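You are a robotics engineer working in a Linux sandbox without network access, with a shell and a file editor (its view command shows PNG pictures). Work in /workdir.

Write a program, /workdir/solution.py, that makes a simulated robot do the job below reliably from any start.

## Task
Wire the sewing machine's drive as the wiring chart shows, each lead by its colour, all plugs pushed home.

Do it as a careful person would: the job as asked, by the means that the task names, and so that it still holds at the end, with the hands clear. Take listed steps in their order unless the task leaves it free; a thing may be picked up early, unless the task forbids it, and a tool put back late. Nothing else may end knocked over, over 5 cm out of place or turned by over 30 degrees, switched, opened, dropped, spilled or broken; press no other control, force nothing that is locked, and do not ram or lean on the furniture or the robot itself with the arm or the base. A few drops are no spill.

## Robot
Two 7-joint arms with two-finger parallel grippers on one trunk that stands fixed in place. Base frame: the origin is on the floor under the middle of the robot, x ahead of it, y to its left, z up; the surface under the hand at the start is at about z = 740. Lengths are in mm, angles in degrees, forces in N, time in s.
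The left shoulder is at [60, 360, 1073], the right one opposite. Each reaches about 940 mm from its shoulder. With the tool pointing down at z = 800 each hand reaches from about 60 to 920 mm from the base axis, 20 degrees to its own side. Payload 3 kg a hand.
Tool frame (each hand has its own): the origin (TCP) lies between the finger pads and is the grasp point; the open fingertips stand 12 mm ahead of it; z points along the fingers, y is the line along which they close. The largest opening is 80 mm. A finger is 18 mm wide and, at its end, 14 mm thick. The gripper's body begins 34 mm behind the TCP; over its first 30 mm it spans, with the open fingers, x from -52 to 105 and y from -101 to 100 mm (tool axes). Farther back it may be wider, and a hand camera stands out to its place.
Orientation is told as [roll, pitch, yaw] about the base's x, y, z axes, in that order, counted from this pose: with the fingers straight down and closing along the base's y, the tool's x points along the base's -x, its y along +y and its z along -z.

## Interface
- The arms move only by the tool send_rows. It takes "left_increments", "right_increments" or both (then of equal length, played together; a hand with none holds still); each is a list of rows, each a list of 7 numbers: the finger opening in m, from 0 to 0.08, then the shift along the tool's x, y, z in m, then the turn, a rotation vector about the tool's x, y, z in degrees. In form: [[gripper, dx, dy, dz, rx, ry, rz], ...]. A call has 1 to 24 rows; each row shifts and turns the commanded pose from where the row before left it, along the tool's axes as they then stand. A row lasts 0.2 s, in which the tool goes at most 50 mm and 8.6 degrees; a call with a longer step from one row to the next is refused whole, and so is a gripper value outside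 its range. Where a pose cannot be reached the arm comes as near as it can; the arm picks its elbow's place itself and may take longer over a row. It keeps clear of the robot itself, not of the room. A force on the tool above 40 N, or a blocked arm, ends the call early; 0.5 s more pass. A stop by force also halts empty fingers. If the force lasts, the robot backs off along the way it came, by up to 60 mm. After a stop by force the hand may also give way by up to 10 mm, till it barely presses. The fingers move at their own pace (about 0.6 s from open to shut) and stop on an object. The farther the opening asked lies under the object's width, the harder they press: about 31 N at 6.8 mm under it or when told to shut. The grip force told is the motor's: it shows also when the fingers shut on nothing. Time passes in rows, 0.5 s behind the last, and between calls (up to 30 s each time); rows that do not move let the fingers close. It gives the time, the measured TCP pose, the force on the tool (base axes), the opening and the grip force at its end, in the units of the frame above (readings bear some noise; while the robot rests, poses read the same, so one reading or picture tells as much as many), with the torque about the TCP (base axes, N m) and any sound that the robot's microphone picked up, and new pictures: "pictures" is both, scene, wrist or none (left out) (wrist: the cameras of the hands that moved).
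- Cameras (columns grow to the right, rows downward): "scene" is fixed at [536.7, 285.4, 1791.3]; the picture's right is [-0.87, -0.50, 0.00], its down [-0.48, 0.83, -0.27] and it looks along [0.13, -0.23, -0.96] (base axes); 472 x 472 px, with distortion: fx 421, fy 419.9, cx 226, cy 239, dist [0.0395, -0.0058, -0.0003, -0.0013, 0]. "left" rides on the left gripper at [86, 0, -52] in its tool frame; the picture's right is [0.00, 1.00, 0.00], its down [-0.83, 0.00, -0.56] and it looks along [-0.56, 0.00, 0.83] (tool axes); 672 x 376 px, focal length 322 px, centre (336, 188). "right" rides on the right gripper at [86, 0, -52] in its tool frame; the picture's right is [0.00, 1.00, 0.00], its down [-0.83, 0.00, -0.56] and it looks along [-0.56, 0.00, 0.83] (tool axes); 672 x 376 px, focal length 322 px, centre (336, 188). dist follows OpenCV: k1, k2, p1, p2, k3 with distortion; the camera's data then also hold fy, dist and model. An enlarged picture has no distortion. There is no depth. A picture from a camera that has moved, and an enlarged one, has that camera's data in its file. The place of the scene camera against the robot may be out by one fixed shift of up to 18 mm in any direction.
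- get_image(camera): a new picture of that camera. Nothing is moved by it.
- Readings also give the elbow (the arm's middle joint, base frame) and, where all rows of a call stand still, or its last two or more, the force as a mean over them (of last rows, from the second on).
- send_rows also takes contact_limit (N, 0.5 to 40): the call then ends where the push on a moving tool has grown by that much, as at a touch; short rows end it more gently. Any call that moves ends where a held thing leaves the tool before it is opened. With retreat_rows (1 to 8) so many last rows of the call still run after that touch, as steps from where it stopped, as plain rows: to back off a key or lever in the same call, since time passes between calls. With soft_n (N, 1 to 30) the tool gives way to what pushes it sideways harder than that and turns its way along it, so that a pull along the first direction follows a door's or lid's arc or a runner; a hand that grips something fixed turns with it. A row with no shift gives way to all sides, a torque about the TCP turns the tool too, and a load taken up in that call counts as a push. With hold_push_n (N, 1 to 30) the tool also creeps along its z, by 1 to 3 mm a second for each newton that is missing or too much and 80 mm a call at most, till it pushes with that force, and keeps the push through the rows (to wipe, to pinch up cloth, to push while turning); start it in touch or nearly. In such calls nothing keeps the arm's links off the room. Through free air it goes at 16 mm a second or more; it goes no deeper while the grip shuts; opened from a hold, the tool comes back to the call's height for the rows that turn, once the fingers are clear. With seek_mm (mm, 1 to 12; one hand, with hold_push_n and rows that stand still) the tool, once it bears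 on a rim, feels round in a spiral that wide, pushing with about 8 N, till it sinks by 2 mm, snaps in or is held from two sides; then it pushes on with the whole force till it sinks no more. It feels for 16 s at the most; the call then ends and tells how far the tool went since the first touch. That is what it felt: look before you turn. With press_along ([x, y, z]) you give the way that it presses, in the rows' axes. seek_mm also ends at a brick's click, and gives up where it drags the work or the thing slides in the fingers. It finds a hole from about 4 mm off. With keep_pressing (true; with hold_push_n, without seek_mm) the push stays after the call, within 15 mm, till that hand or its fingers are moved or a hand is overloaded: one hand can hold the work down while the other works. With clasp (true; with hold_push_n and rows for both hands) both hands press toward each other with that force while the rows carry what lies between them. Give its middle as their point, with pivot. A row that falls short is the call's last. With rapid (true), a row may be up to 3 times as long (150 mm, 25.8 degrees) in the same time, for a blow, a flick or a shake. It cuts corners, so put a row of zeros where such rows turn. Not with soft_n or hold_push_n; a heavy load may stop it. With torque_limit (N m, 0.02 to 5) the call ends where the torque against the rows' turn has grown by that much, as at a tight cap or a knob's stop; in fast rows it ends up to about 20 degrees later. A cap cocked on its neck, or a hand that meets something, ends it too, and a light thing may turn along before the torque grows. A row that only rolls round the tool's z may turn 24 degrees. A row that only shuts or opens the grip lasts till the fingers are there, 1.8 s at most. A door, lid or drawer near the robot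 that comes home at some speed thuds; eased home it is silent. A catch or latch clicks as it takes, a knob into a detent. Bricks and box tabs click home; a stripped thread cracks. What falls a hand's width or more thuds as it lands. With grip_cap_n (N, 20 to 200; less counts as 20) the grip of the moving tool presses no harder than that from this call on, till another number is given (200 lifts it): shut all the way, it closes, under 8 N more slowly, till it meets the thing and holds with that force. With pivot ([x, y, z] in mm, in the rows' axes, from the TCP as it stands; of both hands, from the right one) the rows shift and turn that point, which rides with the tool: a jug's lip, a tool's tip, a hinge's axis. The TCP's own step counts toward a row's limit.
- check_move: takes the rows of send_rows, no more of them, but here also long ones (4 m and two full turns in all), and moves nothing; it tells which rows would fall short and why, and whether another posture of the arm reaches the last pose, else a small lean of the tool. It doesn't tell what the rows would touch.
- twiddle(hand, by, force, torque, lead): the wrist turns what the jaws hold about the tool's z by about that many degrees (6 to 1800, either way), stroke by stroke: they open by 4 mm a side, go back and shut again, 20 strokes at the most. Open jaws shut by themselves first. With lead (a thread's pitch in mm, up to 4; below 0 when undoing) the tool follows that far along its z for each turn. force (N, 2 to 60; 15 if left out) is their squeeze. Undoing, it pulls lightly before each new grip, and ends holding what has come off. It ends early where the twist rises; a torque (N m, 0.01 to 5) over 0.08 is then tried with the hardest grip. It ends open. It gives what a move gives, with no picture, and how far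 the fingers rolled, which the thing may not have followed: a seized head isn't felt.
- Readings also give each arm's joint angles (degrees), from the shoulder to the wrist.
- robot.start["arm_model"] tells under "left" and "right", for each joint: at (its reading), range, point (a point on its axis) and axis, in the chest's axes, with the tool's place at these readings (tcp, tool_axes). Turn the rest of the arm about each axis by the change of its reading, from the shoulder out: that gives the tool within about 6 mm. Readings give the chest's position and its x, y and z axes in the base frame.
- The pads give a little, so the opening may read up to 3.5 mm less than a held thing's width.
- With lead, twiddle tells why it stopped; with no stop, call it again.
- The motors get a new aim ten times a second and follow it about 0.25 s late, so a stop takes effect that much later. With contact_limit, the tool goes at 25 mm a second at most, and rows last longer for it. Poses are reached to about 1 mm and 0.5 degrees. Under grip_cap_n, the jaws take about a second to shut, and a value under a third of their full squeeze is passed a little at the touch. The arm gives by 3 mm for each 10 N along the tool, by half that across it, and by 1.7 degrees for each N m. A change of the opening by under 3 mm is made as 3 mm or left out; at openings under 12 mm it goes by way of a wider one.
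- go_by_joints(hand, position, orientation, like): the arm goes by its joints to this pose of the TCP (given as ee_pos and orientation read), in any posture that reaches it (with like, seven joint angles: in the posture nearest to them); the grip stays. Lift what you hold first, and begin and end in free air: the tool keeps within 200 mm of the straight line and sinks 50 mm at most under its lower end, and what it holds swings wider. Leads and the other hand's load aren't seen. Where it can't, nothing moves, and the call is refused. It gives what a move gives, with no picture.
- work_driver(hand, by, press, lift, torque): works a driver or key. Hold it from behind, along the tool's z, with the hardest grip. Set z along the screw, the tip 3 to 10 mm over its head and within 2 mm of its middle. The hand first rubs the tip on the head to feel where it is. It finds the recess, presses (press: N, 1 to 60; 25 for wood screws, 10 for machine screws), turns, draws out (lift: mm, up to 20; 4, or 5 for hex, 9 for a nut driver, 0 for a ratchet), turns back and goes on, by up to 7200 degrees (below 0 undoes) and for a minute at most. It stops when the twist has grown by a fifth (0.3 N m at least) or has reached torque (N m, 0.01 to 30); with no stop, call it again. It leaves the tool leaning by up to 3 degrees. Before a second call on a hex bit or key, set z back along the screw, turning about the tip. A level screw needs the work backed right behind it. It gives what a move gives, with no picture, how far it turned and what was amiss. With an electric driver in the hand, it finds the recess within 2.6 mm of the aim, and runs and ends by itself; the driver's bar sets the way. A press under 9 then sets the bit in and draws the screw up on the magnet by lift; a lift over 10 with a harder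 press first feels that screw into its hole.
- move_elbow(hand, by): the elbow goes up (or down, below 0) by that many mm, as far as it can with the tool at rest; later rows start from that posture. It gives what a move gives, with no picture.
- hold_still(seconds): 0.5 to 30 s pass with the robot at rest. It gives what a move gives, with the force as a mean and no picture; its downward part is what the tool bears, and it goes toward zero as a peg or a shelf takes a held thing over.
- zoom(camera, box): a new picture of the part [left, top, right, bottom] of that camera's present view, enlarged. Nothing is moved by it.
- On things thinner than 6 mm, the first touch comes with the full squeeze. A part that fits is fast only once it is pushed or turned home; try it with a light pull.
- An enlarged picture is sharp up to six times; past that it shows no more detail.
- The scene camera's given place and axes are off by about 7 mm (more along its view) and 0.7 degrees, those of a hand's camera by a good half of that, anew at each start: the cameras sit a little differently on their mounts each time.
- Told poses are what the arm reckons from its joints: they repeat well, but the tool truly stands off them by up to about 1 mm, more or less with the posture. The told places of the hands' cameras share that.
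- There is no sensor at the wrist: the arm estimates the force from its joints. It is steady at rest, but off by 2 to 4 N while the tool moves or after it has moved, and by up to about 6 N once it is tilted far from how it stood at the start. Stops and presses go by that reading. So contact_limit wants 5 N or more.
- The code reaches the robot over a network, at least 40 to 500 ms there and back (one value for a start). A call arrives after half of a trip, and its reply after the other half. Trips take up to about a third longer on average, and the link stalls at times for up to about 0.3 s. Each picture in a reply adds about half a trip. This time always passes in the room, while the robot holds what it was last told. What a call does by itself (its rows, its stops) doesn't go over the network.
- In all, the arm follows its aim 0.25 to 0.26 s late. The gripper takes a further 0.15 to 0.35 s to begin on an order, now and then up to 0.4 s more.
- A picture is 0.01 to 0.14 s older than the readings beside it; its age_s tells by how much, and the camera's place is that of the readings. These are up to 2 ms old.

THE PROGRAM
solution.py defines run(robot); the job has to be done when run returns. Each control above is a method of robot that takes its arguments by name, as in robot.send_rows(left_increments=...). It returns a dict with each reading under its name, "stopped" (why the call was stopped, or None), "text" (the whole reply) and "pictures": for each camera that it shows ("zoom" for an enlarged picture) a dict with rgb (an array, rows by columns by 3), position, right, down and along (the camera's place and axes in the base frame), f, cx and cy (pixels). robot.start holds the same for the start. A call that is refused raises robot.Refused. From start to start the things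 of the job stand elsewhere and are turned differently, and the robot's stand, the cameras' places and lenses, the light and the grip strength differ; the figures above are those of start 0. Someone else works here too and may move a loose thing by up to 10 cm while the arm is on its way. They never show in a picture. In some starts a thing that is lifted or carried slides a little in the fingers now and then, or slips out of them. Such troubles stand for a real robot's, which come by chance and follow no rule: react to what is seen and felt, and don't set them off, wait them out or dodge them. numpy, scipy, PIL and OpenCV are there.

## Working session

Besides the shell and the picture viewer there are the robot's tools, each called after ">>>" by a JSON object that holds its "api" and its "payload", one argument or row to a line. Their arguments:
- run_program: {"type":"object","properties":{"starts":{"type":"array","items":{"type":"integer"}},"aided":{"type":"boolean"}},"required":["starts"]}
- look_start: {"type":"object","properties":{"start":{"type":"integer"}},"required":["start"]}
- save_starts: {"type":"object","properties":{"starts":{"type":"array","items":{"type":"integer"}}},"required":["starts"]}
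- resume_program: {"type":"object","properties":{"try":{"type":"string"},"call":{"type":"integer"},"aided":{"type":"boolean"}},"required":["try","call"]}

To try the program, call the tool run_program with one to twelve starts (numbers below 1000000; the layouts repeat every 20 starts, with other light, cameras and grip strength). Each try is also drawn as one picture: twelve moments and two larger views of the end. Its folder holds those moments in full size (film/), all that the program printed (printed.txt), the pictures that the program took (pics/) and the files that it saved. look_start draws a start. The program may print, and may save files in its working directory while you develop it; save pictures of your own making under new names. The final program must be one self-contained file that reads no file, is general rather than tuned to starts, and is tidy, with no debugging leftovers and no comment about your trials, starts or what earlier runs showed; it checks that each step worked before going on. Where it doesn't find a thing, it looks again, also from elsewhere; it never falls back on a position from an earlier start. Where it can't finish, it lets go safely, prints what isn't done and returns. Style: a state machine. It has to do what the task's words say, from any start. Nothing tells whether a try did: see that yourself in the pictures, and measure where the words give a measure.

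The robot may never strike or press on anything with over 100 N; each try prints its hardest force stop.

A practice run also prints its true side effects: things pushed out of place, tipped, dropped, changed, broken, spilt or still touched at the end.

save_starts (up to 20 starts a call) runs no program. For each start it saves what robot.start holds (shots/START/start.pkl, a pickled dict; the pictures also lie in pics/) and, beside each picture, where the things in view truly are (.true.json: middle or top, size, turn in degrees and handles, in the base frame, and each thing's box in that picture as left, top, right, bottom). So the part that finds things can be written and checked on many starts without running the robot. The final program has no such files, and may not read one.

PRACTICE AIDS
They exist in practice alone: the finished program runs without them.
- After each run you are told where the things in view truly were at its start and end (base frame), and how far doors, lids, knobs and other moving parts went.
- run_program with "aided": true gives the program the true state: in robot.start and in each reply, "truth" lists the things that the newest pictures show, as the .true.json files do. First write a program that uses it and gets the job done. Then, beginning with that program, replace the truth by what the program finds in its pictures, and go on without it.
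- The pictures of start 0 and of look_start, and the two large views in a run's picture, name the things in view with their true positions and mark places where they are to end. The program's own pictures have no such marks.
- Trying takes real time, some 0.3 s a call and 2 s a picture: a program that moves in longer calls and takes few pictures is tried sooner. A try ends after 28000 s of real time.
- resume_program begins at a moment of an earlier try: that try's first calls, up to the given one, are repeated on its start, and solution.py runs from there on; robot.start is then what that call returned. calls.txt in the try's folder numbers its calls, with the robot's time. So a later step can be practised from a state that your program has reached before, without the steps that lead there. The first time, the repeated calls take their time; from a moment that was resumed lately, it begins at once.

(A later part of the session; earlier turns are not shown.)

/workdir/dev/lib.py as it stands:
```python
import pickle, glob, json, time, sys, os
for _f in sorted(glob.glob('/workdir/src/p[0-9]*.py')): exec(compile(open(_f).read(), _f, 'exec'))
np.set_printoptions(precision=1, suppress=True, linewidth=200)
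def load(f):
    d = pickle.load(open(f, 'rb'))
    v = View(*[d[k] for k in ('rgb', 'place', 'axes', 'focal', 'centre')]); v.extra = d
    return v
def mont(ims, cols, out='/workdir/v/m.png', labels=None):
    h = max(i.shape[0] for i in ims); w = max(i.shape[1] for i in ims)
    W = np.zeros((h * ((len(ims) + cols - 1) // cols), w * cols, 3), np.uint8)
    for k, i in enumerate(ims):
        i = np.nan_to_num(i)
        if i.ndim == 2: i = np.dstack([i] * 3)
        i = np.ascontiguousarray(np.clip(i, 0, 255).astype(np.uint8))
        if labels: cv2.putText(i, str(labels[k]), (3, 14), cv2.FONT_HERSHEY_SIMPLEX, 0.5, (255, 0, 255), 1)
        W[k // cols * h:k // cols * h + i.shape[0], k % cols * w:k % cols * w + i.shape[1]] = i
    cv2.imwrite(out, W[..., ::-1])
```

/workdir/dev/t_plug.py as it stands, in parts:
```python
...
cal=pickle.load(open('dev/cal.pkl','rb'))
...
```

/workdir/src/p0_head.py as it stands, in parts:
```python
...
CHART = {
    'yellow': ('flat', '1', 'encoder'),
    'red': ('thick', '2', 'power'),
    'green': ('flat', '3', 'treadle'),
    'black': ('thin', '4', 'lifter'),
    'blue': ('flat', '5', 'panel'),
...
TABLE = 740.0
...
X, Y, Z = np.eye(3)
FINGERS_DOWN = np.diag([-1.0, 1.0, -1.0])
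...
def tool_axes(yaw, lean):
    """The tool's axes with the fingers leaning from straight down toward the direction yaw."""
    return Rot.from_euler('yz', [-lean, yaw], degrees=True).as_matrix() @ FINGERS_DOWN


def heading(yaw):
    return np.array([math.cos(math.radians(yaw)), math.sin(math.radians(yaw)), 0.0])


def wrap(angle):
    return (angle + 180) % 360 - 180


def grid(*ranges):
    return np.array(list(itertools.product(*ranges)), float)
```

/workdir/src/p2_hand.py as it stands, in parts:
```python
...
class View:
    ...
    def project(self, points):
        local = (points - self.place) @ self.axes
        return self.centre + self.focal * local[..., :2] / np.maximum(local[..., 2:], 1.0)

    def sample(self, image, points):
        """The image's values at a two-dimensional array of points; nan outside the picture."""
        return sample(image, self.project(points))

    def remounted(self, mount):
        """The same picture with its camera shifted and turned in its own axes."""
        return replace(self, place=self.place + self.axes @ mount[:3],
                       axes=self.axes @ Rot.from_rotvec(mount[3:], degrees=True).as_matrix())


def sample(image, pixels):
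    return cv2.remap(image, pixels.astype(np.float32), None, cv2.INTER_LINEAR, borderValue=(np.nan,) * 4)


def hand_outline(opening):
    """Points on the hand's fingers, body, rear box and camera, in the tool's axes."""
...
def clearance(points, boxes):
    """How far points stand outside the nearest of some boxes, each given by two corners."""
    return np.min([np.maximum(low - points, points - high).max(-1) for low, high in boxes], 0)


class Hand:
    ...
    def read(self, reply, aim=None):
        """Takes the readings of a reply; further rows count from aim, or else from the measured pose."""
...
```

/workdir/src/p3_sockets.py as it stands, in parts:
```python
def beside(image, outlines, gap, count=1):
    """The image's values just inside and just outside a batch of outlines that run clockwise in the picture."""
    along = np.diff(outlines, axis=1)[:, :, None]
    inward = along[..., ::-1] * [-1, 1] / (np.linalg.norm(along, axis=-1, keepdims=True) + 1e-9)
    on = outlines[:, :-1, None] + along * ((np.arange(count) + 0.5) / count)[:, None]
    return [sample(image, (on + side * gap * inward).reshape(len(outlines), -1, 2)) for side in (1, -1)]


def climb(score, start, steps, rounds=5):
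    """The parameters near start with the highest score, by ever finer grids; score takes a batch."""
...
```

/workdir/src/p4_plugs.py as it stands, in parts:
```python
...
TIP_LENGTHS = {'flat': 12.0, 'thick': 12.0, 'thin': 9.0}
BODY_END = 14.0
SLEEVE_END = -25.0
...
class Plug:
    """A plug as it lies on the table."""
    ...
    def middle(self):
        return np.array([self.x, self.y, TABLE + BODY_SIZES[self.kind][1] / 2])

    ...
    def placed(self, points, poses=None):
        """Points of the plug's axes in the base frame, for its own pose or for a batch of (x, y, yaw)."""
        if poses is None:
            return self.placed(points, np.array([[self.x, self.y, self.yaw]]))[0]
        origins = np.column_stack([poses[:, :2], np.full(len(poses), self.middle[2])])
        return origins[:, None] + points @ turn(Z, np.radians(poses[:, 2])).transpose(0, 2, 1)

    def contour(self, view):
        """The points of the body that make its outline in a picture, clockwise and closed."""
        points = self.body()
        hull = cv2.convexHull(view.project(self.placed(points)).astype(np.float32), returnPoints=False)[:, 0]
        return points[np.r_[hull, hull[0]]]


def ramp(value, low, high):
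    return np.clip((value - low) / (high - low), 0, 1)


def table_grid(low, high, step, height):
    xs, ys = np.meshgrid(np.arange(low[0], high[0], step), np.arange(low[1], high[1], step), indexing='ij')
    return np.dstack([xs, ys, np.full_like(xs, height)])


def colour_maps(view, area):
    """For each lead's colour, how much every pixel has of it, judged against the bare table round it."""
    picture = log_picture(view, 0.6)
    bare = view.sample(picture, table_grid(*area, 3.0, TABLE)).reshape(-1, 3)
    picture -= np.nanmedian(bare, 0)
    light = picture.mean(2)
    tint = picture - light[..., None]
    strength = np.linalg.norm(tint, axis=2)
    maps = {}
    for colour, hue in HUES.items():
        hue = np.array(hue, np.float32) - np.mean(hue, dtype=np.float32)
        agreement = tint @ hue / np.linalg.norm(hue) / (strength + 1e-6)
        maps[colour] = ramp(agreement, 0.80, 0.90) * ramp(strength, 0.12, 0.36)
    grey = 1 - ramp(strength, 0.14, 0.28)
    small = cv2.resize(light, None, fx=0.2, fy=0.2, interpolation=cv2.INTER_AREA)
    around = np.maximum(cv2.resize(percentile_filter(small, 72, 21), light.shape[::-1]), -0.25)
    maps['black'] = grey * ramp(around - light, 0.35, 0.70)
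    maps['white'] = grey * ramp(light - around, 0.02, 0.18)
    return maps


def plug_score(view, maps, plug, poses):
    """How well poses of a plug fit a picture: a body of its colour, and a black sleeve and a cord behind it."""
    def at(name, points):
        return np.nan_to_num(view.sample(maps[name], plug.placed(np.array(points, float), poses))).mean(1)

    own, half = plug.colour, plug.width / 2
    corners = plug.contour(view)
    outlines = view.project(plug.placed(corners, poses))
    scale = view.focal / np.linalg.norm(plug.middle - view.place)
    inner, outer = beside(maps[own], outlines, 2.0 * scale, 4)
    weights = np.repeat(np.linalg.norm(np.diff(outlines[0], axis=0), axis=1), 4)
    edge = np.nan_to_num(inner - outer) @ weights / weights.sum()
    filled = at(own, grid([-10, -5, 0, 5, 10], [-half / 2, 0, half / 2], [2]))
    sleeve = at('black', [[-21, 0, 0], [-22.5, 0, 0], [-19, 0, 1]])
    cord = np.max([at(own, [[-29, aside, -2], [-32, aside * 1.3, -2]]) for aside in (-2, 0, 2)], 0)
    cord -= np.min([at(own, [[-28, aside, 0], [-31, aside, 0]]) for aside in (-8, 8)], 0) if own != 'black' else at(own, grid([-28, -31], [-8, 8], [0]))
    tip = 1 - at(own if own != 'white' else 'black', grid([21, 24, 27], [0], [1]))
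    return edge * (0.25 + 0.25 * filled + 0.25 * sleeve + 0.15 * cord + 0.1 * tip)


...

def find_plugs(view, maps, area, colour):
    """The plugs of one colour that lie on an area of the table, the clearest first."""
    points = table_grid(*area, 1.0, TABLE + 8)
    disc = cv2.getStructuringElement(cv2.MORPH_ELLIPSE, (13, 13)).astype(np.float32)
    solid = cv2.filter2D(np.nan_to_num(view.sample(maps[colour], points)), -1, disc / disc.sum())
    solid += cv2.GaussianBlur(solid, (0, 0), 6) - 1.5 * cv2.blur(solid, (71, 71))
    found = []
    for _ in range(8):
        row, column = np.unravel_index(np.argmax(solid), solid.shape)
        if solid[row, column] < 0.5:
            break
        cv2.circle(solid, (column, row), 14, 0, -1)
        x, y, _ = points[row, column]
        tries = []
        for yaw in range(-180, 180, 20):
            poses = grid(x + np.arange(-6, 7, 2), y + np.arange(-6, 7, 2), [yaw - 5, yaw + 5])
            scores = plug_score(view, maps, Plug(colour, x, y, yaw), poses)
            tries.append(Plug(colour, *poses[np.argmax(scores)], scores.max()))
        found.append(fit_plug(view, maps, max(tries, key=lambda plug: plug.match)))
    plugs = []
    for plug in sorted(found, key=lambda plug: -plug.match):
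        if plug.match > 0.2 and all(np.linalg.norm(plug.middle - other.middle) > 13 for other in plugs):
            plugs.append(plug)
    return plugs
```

View /workdir/v/m.png

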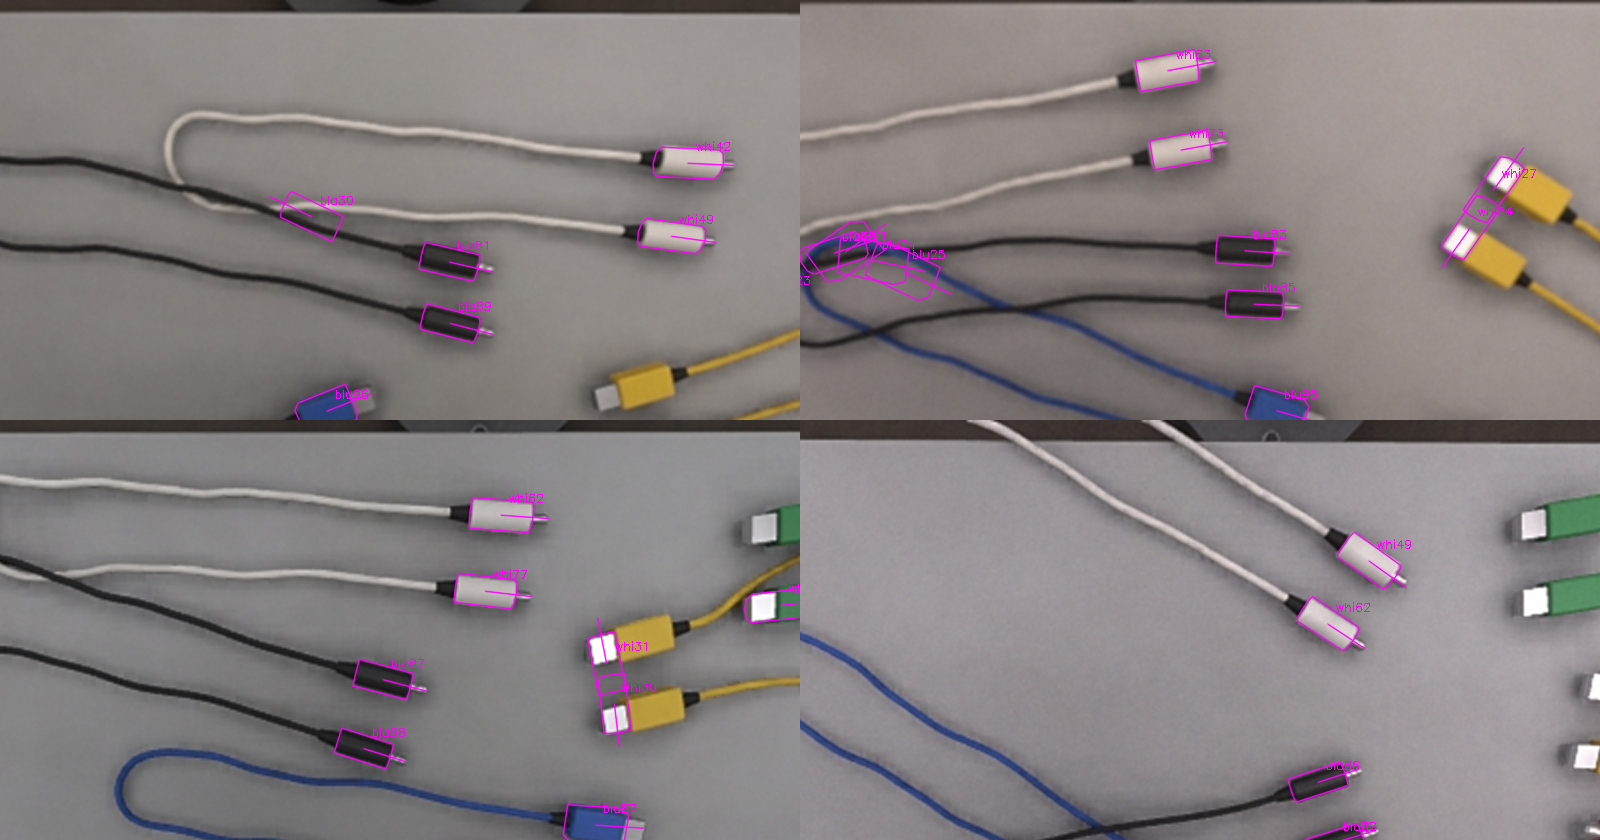

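```bash
cd /workdir; python - <<'E'
s=open('src/p4_plugs.py').read()
a=s.index("def plug_score"); b=s.index("def find_plugs")
s=s[:a]+'''def along_contour(view, image, plug, poses, gap):
    """An image's values inside and outside a plug's outline for a batch of poses, and each sample's share of it."""
    outlines = view.project(plug.placed(plug.contour(view), poses))
    shares = np.repeat(np.linalg.norm(np.diff(outlines[0], axis=0), axis=1), 4)
    return *beside(image, outlines, gap, 4), shares / shares.sum()


def plug_score(view, maps, plug, poses):
    """How well poses of a plug fit a picture: a body of its colour, and a black sleeve and a cord behind it."""
    def at(name, points):
        return np.nan_to_num(view.sample(maps[name], plug.placed(np.array(points, float), poses))).mean(1)

    own, half = plug.colour, plug.width / 2
    scale = view.focal / np.linalg.norm(plug.middle - view.place)
    inner, outer, shares = along_contour(view, maps[own], plug, poses, 2.0 * scale)
    if own == 'white':
        inner = np.fmax(inner, along_contour(view, maps[own], plug, poses, 4.5 * scale)[0])
    edge = np.nan_to_num(inner - outer) @ shares
    filled = at(own, grid([-8, -4, 0, 5, 10], [-half / 2, 0, half / 2], [3]))
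    sleeve = at('black', [[-21, 0, 0], [-22.5, 0, 0], [-19, 0, 1]])
    cord = np.max([at(own, [[-29, aside, -2], [-32, aside * 1.3, -2]]) for aside in (-2, 0, 2)], 0)
    cord -= at(own, grid([-28, -31], [-8, 8], [0]))
    tip = 1 - at(own if own != 'white' else 'black', grid([21, 24, 27], [0], [1]))
    return edge * (0.15 + 0.35 * filled + 0.25 * sleeve + 0.15 * cord + 0.1 * tip)


def edge_score(view, picture, plug, poses):
    """How sharply the picture changes across a plug's outline."""
    inner, outer, shares = along_contour(view, picture, plug, poses, 0.9)
    return np.tanh(np.linalg.norm(np.nan_to_num(inner - outer), axis=-1) / 0.5) @ shares


def fit_plug(view, maps, plug, steps=(1.5, 1.5, 5.0)):
    """The pose near a guess at which a plug fits best, first by its colours, then by its edges too."""
    pose = [plug.x, plug.y, plug.yaw]
    for sharp in (0, 1):
        pose, _ = climb(lambda poses: plug_score(view, maps, plug, poses) + sharp * edge_score(view, maps['all'], plug, poses),
                        pose, np.array(steps) / (1 + 2 * sharp), 3)
        plug = Plug(plug.colour, pose[0], pose[1], wrap(pose[2]))
    return replace(plug, match=plug_score(view, maps, plug, pose[None])[0])


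'''+s[b:]
s=s.replace("    maps = {}\n","    maps = {'all': picture}\n").replace("plug.match > 0.2 ","plug.match > 0.25 ")
open('src/p4_plugs.py','w').write(s)
E
python dev/t_plug.py | cut -c1-210 | grep -v " l "
cat > src/p5_plan.py <<'E'
LEAN = 30.0
HOLD_BACK = 9.0


def grasp_height(lean):
    """The TCP's height at which the fingertips just clear the table."""
    return TABLE + 1.2 + 12 * np.cos(np.radians(lean)) + 9 * np.sin(np.radians(lean))


@dataclass
class Grasp:
    """A way to take a plug. A true one holds it fit for its socket; any other serves to move it."""
    plug: Plug
    ahead: float
    aside: float
    skew: float
    lean: float
    opening: float
    true: bool
    cost: float

    def pose(self):
        yaw = self.plug.yaw + self.skew
        point = self.plug.middle + self.ahead * heading(yaw) + self.aside * heading(yaw + 90)
        return np.r_[point[:2], grasp_height(self.lean)], tool_axes(yaw, self.lean)


class Bench:
    """The table in front of the row of units."""

    def __init__(self, middle):
        self.face, self.middle = middle[0], middle[1]
        self.area = np.array([[self.face - 288, self.middle - 428], [self.face - 8, self.middle + 445]])
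        self.obstacles = [(np.array([-1e4, -1e4, 0]), np.array([1e4, 1e4, TABLE])),
                          (np.array([self.face, -1e4, 0]), np.array([1e4, 1e4, TABLE + 180])),
                          (np.array([self.face + 190, -1e4, 0]), np.array([1e4, 1e4, 1e4])),
                          (np.array([self.face - 300, self.middle + 475, 0]), np.array([1e4, 1e4, TABLE + 240]))]

    def room(self, poses):
        """How far the hand stays from the units and the things beside them, for poses (x, y, yaw, lean)."""
        axes = Rot.from_euler('yz', poses[:, [3, 2]] * [-1, 1], degrees=True).as_matrix() @ FINGERS_DOWN
        tcps = np.column_stack([poses[:, :2], grasp_height(poses[:, 3])])
        return clearance(tcps[:, None] + hand_outline(60) @ axes.transpose(0, 2, 1), self.obstacles[1:]).min(1)


class Clutter:
    """What lies round one plug, as maps of the table with one cell for a millimetre."""

    def __init__(self, bench, view, maps, plugs, plug):
        self.bench, self.plug, self.corner = bench, plug, bench.area[0] - 150
        cells = table_grid(self.corner, bench.area[1] + 150, 1.0, TABLE + 3)
        self.shape = cells.shape[:2]
        self.own = self.distances([plug])
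        self.others = self.distances([other for other in plugs if other is not plug])
        lying = np.nan_to_num(view.sample(np.max([maps[colour] for colour in CHART], 0), cells))
        outline = view.project(plug.placed(plug.contour(view)))
        hidden = cv2.fillPoly(np.zeros(view.rgb.shape[:2], np.float32), [np.round(outline).astype(np.int32)], 1)
        hidden = np.nan_to_num(view.sample(cv2.dilate(hidden, np.ones((5, 5))), cells))
        self.cords = (ramp(lying, 0.4, 0.8) * (1 - hidden) * (self.own > 2)).astype(np.float32)

    def distances(self, plugs):
        free = np.ones(self.shape, np.uint8)
        for plug in plugs:
            half, tip = plug.width / 2, BODY_END + TIP_LENGTHS[plug.kind]
            for back, front, side in ((-BODY_END, BODY_END, half), (BODY_END, tip, half - 3), (SLEEVE_END, -BODY_END, 4)):
                corners = plug.placed(np.array([[back, -side, 0], [back, side, 0], [front, side, 0], [front, -side, 0]]))
                cv2.fillPoly(free, [np.round(corners[:, 1::-1] - self.corner[::-1]).astype(np.int32)], 0)
        return np.minimum(cv2.distanceTransform(free, cv2.DIST_L2, 5), 100)

    def under(self, chart, poses, ahead, aside):
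        """A map's values at points given ahead of and aside from poses (x, y, yaw); each has one row for a pose."""
        cos, sin = np.cos(np.radians(poses[:, 2:3])), np.sin(np.radians(poses[:, 2:3]))
        cells = np.dstack([poses[:, 1:2] + ahead * sin + aside * cos, poses[:, 0:1] + ahead * cos - aside * sin])
        return np.nan_to_num(sample(chart, cells - self.corner[::-1]))

    def hindrance(self, poses, lean, opening):
        """The cost of bringing the hand down at poses (x, y, yaw); infinite where it would meet a plug or a unit."""
        ahead, out, side = grid(np.linspace(-10, 12, 7), np.linspace(0, 15, 5), [-1, 1]).T
        finger_room = self.under(self.others, poses, ahead, side * (opening[:, None] / 2 + out)).min(1)
        between = self.under(self.others, poses, ahead, side * opening[:, None] * out / 30).min(1)
        ahead, out, side = grid(np.linspace(-6, 8, 6), np.linspace(0, 1, 11), [-1, 1]).T
        cords = self.under(self.cords, poses, ahead, side * (6 + out * (opening[:, None] / 2 + 10))).mean(1)
        ahead, aside = grid(np.linspace(-125, -97, 6), np.linspace(-23, 23, 9)).T
        camera_room = np.where(lean > 26, self.under(self.others, poses, ahead, aside).min(1), 100)
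        wall_room = self.bench.room(np.column_stack([poses, lean]))
        cost = 25 * cords + 3 * ramp(finger_room, 5, 1) + 1.5 * ramp(camera_room, 8, 1) + 2 * ramp(wall_room, 10, 3)
        return np.where((finger_room > 1) & (between > 0.5) & (camera_room > 1) & (wall_room > 3), cost, np.inf)

    def grasps(self, true):
        """The true or the rough ways to take the plug, the best first."""
        plug = self.plug
        if true:
            leans = [LEAN] if plug.colour == 'blue' else [LEAN, 26]
            options = grid([-HOLD_BACK], [-1.5, 0, 1.5], [0, -7, 7, -14, 14], leans, plug.width + np.array([5, 7, 10, 14]))
        else:
            options = grid([-8, -4, 0], [-4, 0, 4], np.arange(-180, 180, 7.5), [10, LEAN], [22, 27, 33, 40, 47, 54, 60])
        ahead, aside, skew, lean, opening = options.T
        yaw = plug.yaw + skew
        cos, sin = np.cos(np.radians(yaw)), np.sin(np.radians(yaw))
        poses = np.column_stack([plug.x + ahead * cos - aside * sin, plug.y + ahead * sin + aside * cos, yaw])
        along, out, side = grid(np.linspace(-10, 12, 9), [0, 4, 9, 15], [-1, 1]).T
        own_room = self.under(self.own, poses, along, side * (opening[:, None] / 2 + out)).min(1)
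        askew = np.abs(wrap(2 * skew)) / 2
        cost = self.hindrance(poses, lean, opening) + 2 * ramp(own_room, 4.5, 1.5) + opening / 60
        cost += askew / 6 + (LEAN - lean) / 2 if true else (askew / 28) ** 2 + np.abs(ahead + 2) / 8 + np.abs(aside) / 8
        cost[own_room < 1.5] = np.inf
        return [Grasp(plug, *options[index], true, cost[index]) for index in np.argsort(cost) if cost[index] < np.inf]

    def spots(self, grasp):
        """Places to lay the plug down from a grasp so that a true one can follow, the best first."""
        plug, face = self.plug, self.bench.face
        poses = grid(np.arange(face - 230, face - 60, 10), plug.y + np.arange(-140, 141, 10), np.arange(-90, 91, 15))
        ahead, aside = grid(np.linspace(-60, 28, 23), [-8, -4, 0, 4, 8]).T
        plug_room = self.under(self.others, poses, ahead, aside).min(1)
        cost = 10 * self.under(self.cords, poses, ahead, aside).mean(1) + 4 * ramp(plug_room, 25, 3)
        cost += np.hypot(poses[:, 0] - plug.x, poses[:, 1] - plug.y) / 50 + np.abs(wrap(poses[:, 2] - plug.yaw)) / 45
        count = np.ones(len(poses))
        held = poses + [0, 0, grasp.skew]
        cost += self.hindrance(held, grasp.lean * count, grasp.opening * count)
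        cost += self.hindrance(poses, LEAN * count, (plug.width + 10) * count)
        swung = np.column_stack([poses[:, :2], poses[:, 2] + 25 * np.sign(poses[:, 2] + 1), LEAN * count])
        cost += 4 * ramp(np.minimum(self.bench.room(swung), self.bench.room(np.column_stack([held, grasp.lean * count]))), 25, 5)
        inside = (poses[:, 1] > self.bench.area[0, 1] + 60) & (poses[:, 1] < self.bench.area[1, 1] - 100)
        cost[(plug_room < 3) | ~inside] = np.inf
        return [Plug(plug.colour, *poses[index]) for index in np.argsort(cost)[:40] if cost[index] < np.inf]


E
cat > dev/t_plan.py <<'E'
__name__='x'
exec(open('dev/t_plug.py').read())
for k in range(10):
    for n,cols in (('r',('black','blue','white')),('l',('yellow','red','green'))):
        S,m=cal[k,n]; v=load(f'runs/011_start{k}/{n}_over.pkl').remounted(m); B=Bench(S['1']-97.5*Y)
        t=time.time(); maps=colour_maps(v,B.area)
        plugs=[p for c in CHART for p in find_plugs(v,maps,B.area,c)[:2] if p.match>.4]; out=[]
        for p in plugs:
            if p.colour in cols:
                C=Clutter(B,v,maps,plugs,p); g=C.grasps(True)
                if g: g=g[0]; out.append('%s T%.1f'%(p.colour[:3],g.cost))
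                else:
                    g=C.grasps(False)
                    if g:
                        g=g[0]; sp=C.spots(g)
                        out.append('%s(%d,%d) R%.1f[s%d l%d o%d]->%s'%(p.colour[:3],B.face-p.x,p.yaw,g.cost,g.skew,g.lean,g.opening,'(%d,%+d,%d)'%(B.face-sp[0].x,sp[0].y-p.y,sp[0].yaw) if sp else None))
                    else: out.append('%s(%d,%d) NONE'%(p.colour[:3],B.face-p.x,p.yaw))
        print(k,n,' '.join(out),'%.1fs'%(time.time()-t))
E
python dev/t_plan.py
```

```text
0 r bla90(0.1 -1.1 0) bla90(0.8 -0.5 -1) blu95(-0.8 -0.2 -1) blu94(-0.7 -1.0 2) whi94? whi86? whi31? 0.8s
1 r bla89(1.1 0.8 -1) bla87(1.7 1.0 0) bla45? bla41? blu97(-0.3 0.6 0) blu94(-0.7 0.2 -1) whi97? whi94? whi34? whi26? 0.8s
2 r bla87(-0.4 1.4 0) bla86(-1.2 1.5 -0) bla30? blu96(-1.7 2.0 6) blu91(-1.5 1.5 -0) whi92? whi85? 0.8s
3 r bla89(-1.5 0.3 -0) bla80(-0.7 -0.4 -0) bla27? blu96(-3.8 0.4 1) blu96(-3.3 0.5 -1) whi97? whi77? 0.8s
4 r bla85(-0.0 -0.5 0) bla82(-0.8 -0.3 0) bla27? blu95(-1.3 -0.5 4) blu93(-1.4 -0.9 5) whi92? whi86? whi33? whi30? whi27? 0.8s
5 r bla90(1.1 -0.4 -0) bla88(1.7 -0.8 -0) blu98(-0.6 -0.4 0) blu96(-0.7 -0.3 -0) whi95? whi88? 0.8s
6 r bla89(-1.5 0.4 -0) bla87(-0.7 0.8 0) blu95(-2.3 -0.0 4) blu92(-2.8 0.0 3) whi90? whi86? whi30? whi29? whi29? whi26? 0.8s
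7 r bla88(-0.4 1.0 0) bla87(-0.3 0.4 0) blu89(-1.7 1.0 -0) blu86(-1.9 0.6 -1) whi97? whi89? whi31? whi31? whi28? whi27? 0.8s
8 r bla88(0.8 -1.1 0) bla83(1.4 -1.1 -1) blu93(-0.3 -0.8 3) blu93(-0.6 -1.3 4) blu25? whi94? whi85? whi30? whi27? 0.8s
9 r bla85(1.0 1.7 0) bla80(1.4 1.2 0) bla37? bla28? blu98(-1.1 1.2 -3) blu97(-1.0 0.8 1) whi91? whi70? whi31? whi27? 0.8s
yellow [-1.4  0.1 -0.7] [1.  0.8 3. ]
red [-1.1 -0.2  0.2] [1.  0.9 1.5]
green [-1.8 -0.1  0.1] [0.9 0.8 0.9]
black [ 0.2  0.2 -0. ] [1.  0.9 0.4]
blue [-1.4  0.1  1.3] [1.  0.9 2.3]
0 r bla T3.1 bla T2.4 blu(46,65) R7.6[s-67 l30 o60]->(230,+80,60) blu T6.3 whi T2.0 whi T2.1 2.5s
0 l yel(171,-89) R6.4[s127 l10 o60]->(160,-80,-75) yel T6.0 red(80,-112) R5.8[s120 l10 o60]->(130,-10,15) red(47,-113) R6.3[s120 l30 o60]->(230,-80,-60) gre T4.7 gre T4.7 3.9s
1 r bla T2.0 bla T2.1 blu(87,101) R5.3[s-127 l10 o60]->(230,+110,90) blu(52,100) R7.3[s-120 l10 o60]->(150,+90,30) whi T1.9 whi T2.1 3.2s
1 l yel T7.0 yel T6.5 red(42,-70) R12.3[s82 l30 o60]->(200,-40,-60) red(76,-70) R5.2[s52 l10 o54]->(100,-40,-15) gre T7.1 gre T7.0 3.2s
2 r bla T6.2 bla T3.6 blu(115,88) R6.0[s-120 l10 o60]->(150,+10,90) blu(79,82) R5.8[s-60 l30 o60]->(160,-40,90) whi T0.9 whi T0.4 3.3s
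2 l yel(201,-67) R5.4[s52 l10 o54]->(230,-30,-60) yel T4.1 red(99,-100) R5.4[s52 l10 o54]->(130,+10,-60) red(63,-102) R5.8[s120 l10 o60]->(140,+70,-75) gre(229,-93) R6.8[s-45 l10 o54]->(150,+30,-90) gre(257,-88) R6.2[s127 l10 o60]->(150,+40,-90) 5.4s
3 r bla(147,75) R4.1[s135 l10 o47]->(140,+0,75) bla(179,77) R6.2[s120 l30 o60]->(170,+50,60) blu(99,109) R5.2[s-52 l30 o54]->(130,-10,60) blu(66,108) R6.1[s-120 l10 o60]->(140,-70,75) whi T4.0 whi T2.1 5.0s
3 l yel(80,-76) R7.2[s67 l10 o60]->(170,+50,-30) yel T5.4 red(39,-85) R7.5[s67 l30 o60]->(130,+90,-60) red(74,-84) R5.4[s52 l30 o60]->(130,+100,-60) gre T6.6 gre T4.6 4.9s
4 r bla(153,87) R4.9[s135 l10 o60]->(150,+40,90) bla(181,87) R6.3[s-52 l10 o60]->(210,+50,30) blu T7.2 blu(63,75) R7.2[s-67 l10 o60]->(150,+60,15) whi T2.1 whi T2.0 4.2s
4 l yel T6.1 yel T5.6 red(39,-112) R8.2[s127 l30 o60]->(230,-60,-60) red(72,-111) R6.3[s120 l10 o60]->(130,-50,15) gre T4.5 gre T4.6 3.5s
5 r bla T1.9 bla T2.0 blu(62,90) R7.0[s-60 l30 o60]->(220,+120,90) blu(98,89) R5.7[s-127 l30 o60]->(220,+120,90) whi T1.8 whi T1.9 3.4s
5 l yel(45,-80) R11.9[s67 l10 o60]->(210,-10,-75) yel(81,-80) R5.8[s52 l10 o54]->(210,+0,-75) red(120,-85) R6.8[s60 l10 o60]->(200,-20,-75) red(156,-86) R5.6[s52 l10 o54]->(190,-20,-75) gre T4.9 gre T7.4 5.0s
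6 r bla T2.3 bla T3.8 blu(29,89) R10.5[s-75 l30 o60]->(170,-50,90) blu(61,101) R5.3[s-127 l10 o60]->(170,-90,90) whi T2.2 whi T2.2 3.4s
6 l yel T4.7 yel T6.6 red(121,-120) R5.4[s52 l30 o60]->(200,+140,-45) red(90,-119) R6.8[s120 l10 o60]->(230,-60,-15) gre T5.0 gre T5.2 3.5s
7 r bla T3.8 bla T1.8 blu(102,81) R5.2[s-52 l10 o54]->(110,+30,75) blu(67,80) R7.0[s-60 l30 o60]->(130,+130,-15) whi T2.8 whi T2.8 3.5s
7 l yel T5.9 yel T7.1 red(52,-63) R6.4[s60 l30 o60]->(130,-30,-60) red(84,-65) R5.4[s52 l30 o54]->(130,+0,-60) gre T8.7 gre T7.3 3.3s
8 r bla T1.6 bla T1.6 blu(55,127) R5.8[s-120 l10 o60]->(130,+30,75) blu(85,123) R6.4[s-120 l10 o60]->(130,+50,75) whi T1.4 whi T1.5 3.1s
8 l yel T7.6 yel T7.1 red(88,-76) R5.4[s127 l30 o60]->(130,+30,-60) red(54,-73) R7.4[s60 l30 o60]->(140,+40,-75) gre T7.7 gre T5.1 3.0s
9 r bla T4.9 bla(93,109) R5.8[s-60 l30 o60]->(160,-70,90) blu(41,55) R7.1[s-60 l30 o60]->(140,+0,60) blu(72,58) R5.2[s-52 l30 o54]->(140,-10,60) whi T1.6 whi T1.7 3.3s
9 l yel(177,-99) R4.8[s127 l10 o60]->(190,+0,-90) yel(141,-90) R5.8[s60 l30 o60]->(210,+80,-75) red(62,-100) R6.3[s120 l10 o60]->(210,+80,-90) red(97,-98) R6.6[s120 l10 o60]->(210,+70,-90) gre(223,-80) R5.2[s-52 l10 o54]->(200,-50,-75) gre T5.6 4.8s
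```

```bash
cd /workdir; python - <<'E'
s=open('src/p5_plan.py').read()
a=s.index("class Clutter"); b=s.index("    def under(")
s=s[:a]+'''class Clutter:
    """What lies round one plug, as maps of the table with one cell for a millimetre."""

    def __init__(self, bench, view, maps, plugs, plug):
        self.bench, self.plug, self.corner = bench, plug, plug.middle[:2] - 270
        cells = table_grid(self.corner, self.corner + 540, 1.0, TABLE + 3)
        self.own = plug.distance(cells)
        self.others = np.full_like(self.own, 100)
        for other in plugs:
            if other is not plug:
                self.others = np.minimum(self.others, other.distance(cells))
        lying = np.nan_to_num(view.sample(np.max([maps[colour] for colour in CHART], 0), cells))
        hidden = np.zeros(view.rgb.shape[:2], np.float32)
        for each in plugs:
            cv2.fillPoly(hidden, [np.round(view.project(each.placed(each.contour(view)))).astype(np.int32)], 1)
        hidden = np.nan_to_num(view.sample(cv2.dilate(hidden, np.ones((7, 7))), cells))
        self.cords = (ramp(lying, 0.5, 0.9) * (1 - hidden) * (np.minimum(self.own, self.others) > 3)).astype(np.float32)

'''+s[b:]
s=s.replace("np.linspace(-10, 12, 7), np.linspace(0, 15, 5)","np.linspace(-10, 12, 7), np.linspace(0, 14.5, 5)")
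s=s.replace("3 * ramp(finger_room, 5, 1)","3 * ramp(finger_room, 4, 0.5) ** 2").replace("(finger_room > 1)","(finger_room > 0.7)")
a=s.index("    def grasps("); b=s.index("    def spots(")
s=s[:a]+'''    def grasps(self, true):
        """The true or the rough ways to take the plug, the best first."""
        plug = self.plug
        if true:
            leans = [LEAN] if plug.colour == 'blue' else [LEAN, 26]
            options = grid([0], [-HOLD_BACK], np.arange(-3, 3.1, 0.5), [0, -6, 6, -12, 12], leans, plug.width + np.array([6, 8, 12]))
        else:
            skews = np.arange(-180, 180, 7.5)
            options = np.vstack([grid([0], [-8, -4, 0], [-4, 0, 4], skews, [10, LEAN], [24, 30, 36, 42, 48, 54, 60]),
                                 grid([-28], [0], [-3, 0, 3], skews[np.abs(wrap(2 * skews)) < 61], [10, LEAN], [14, 18, 24, 30])])
        along, ahead, aside, skew, lean, opening = options.T
        yaw = plug.yaw + skew
        cos, sin = np.cos(np.radians(yaw)), np.sin(np.radians(yaw))
        held = plug.middle + np.outer(along, heading(plug.yaw))
        poses = np.column_stack([held[:, 0] + ahead * cos - aside * sin, held[:, 1] + ahead * sin + aside * cos, yaw])
        front, out, side = grid(np.linspace(-10, 12, 9), [0, 4, 9, 14.5], [-1, 1]).T
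        own_room = self.under(self.own, poses, front, side * (opening[:, None] / 2 + out)).min(1)
        askew = np.abs(wrap(2 * skew)) / 2
        cost = self.hindrance(poses, lean, opening) + 3 * ramp(own_room, 4, 0.5) ** 2 + opening / 60 + np.abs(aside) / 8
        cost += askew / 6 + (LEAN - lean) / 2 if true else (askew / 28) ** 2 + np.abs(ahead + 2) / 8 + 1.5 * (along != 0)
        cost[own_room < 0.7] = np.inf
        return [Grasp(plug, *options[index], true, cost[index]) for index in np.argsort(cost) if cost[index] < np.inf]

'''+s[b:]
s=s.replace("""    ahead: float
""","""    along: float
    ahead: float
""").replace("point = self.plug.middle + self.ahead * heading(yaw) + self.aside * heading(yaw + 90)","point = self.plug.placed(self.along * X[None])[0] + self.ahead * heading(yaw) + self.aside * heading(yaw + 90)")
s=s.replace("""        held = poses + [0, 0, grasp.skew]
""","""        held = np.column_stack([plug.placed(grasp.along * X[None], poses)[:, 0, :2], poses[:, 2] + grasp.skew])
""")
s=s.replace("""    def grasps(self, true):""","""    def grasps(self, true):""")
open('src/p5_plan.py','w').write(s)
s=open('src/p4_plugs.py').read()
s=s.replace('''    def contour(self, view):''','''    def distance(self, points):
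        """How far points lie outside the plug, seen from above."""
        offset = points[..., :2] - self.middle[:2]
        along, aside = offset @ heading(self.yaw)[:2], np.abs(offset @ heading(self.yaw + 90)[:2])
        half = self.width / 2 - (0 if self.kind == 'flat' else 0.7)
        parts = (-BODY_END, BODY_END, half), (0, BODY_END + TIP_LENGTHS[self.kind], half - 3), (SLEEVE_END, 0, 3.5)
        gaps = [np.maximum(np.maximum(back - along, along - front), aside - side) for back, front, side in parts]
        return np.min(gaps, 0).astype(np.float32)

    def contour(self, view):''')
open('src/p4_plugs.py','w').write(s)
E
python dev/t_plan.py | cut -c1-260
```

```text
0 r bla T0.9 bla T0.3 blu(46,65) R6.1[s-60 l30 o60]->(190,-110,60) blu T4.3 whi T0.3 whi T0.3 3.2s
0 l yel T2.3 yel T2.3 red(80,-112) R5.3[s127 l10 o60]->(130,-10,15) red(47,-113) R6.4[s120 l30 o60]->(230,-90,-60) gre T2.3 gre T2.3 3.6s
1 r bla T0.3 bla T0.3 blu(87,101) R5.3[s-127 l10 o60]->(230,+110,90) blu(52,100) R7.2[s-112 l10 o60]->(140,+90,15) whi T0.3 whi T0.3 3.5s
1 l yel T2.7 yel T3.1 red(42,-70) R11.4[s82 l30 o60]->(130,-50,0) red(76,-70) R3.9[s22 l30 o30]->(100,-40,-15) gre T4.3 gre T4.3 3.2s
2 r bla T2.8 bla T2.1 blu T6.0 blu(79,82) R5.8[s-60 l10 o60]->(160,+50,90) whi T0.5 whi T0.3 2.6s
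2 l yel(201,-67) R2.1[s-180 l10 o18]->(210,-40,-75) yel T2.4 red(99,-100) R4.6[s37 l30 o42]->(140,+90,-75) red(63,-102) R5.9[s120 l10 o60]->(140,+70,-75) gre(229,-93) R4.6[s-180 l10 o24]->(150,+20,-90) gre(257,-88) R6.1[s127 l10 o60]->(150,+40,-90) 4.9s
3 r bla T2.1 bla T3.1 blu(99,109) R4.1[s-180 l30 o30]->(150,-110,90) blu(66,108) R5.9[s-120 l10 o60]->(140,-70,75) whi T1.5 whi T0.3 2.9s
3 l yel(80,-76) R6.5[s60 l10 o60]->(170,+60,-30) yel T2.3 red(39,-85) R7.2[s67 l30 o60]->(130,+90,-60) red(74,-84) R5.1[s45 l30 o48]->(120,+80,-45) gre T3.6 gre T1.9 3.7s
4 r bla(153,87) R4.8[s135 l10 o60]->(150,+40,90) bla(181,87) R2.8[s172 l10 o18]->(190,+30,90) blu T4.0 blu(63,75) R7.2[s-67 l10 o60]->(140,+60,15) whi T0.3 whi T0.3 3.6s
4 l yel T2.3 yel T2.3 red(39,-112) R6.7[s127 l30 o60]->(120,+60,-60) red(72,-111) R5.3[s127 l10 o60]->(230,-60,-45) gre T1.8 gre T1.8 3.0s
5 r bla T0.3 bla T0.3 blu(62,90) R6.0[s-60 l30 o60]->(130,-140,60) blu T8.4 whi T0.3 whi T0.3 2.4s
5 l yel(45,-80) R10.8[s67 l10 o60]->(210,-20,-75) yel(81,-80) R4.6[s37 l30 o42]->(210,-20,-75) red T2.1 red T2.1 gre T2.0 gre T4.0 3.2s
6 r bla T0.3 bla T1.7 blu(29,89) R10.3[s-75 l30 o60]->(170,-60,90) blu(61,101) R5.3[s-127 l10 o60]->(170,-90,90) whi T0.3 whi T0.3 3.3s
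6 l yel T1.9 yel T3.9 red(121,-120) R2.0[s-180 l10 o14]->(150,-10,-90) red(90,-119) R4.7[s150 l10 o30]->(110,+90,-30) gre T2.2 gre T2.3 3.4s
7 r bla T2.1 bla T0.3 blu T8.7 blu(67,80) R5.9[s-60 l30 o60]->(130,+130,-15) whi T0.3 whi T0.3 2.6s
7 l yel T3.1 yel T4.1 red(52,-63) R5.9[s60 l30 o60]->(130,-30,-60) red T5.9 gre T4.0 gre T3.8 2.6s
8 r bla T0.3 bla T0.3 blu(55,127) R4.8[s-127 l10 o60]->(140,+70,90) blu(85,123) R4.8[s-180 l30 o30]->(140,+50,90) whi T0.3 whi T0.3 3.1s
8 l yel T4.1 yel T4.2 red T9.0 red(54,-73) R5.8[s60 l30 o60]->(150,+60,-60) gre T4.4 gre T2.1 2.5s
9 r bla T2.9 bla(93,109) R2.9[s-157 l30 o30]->(170,-50,75) blu(41,55) R6.7[s-60 l30 o60]->(140,+0,60) blu T7.7 whi T0.3 whi T0.3 3.0s
9 l yel T5.0 yel T4.7 red(62,-100) R5.9[s120 l10 o60]->(210,+80,-90) red(97,-98) R5.4[s157 l30 o30]->(210,+80,-90) gre T3.0 gre T3.2 3.2s
```

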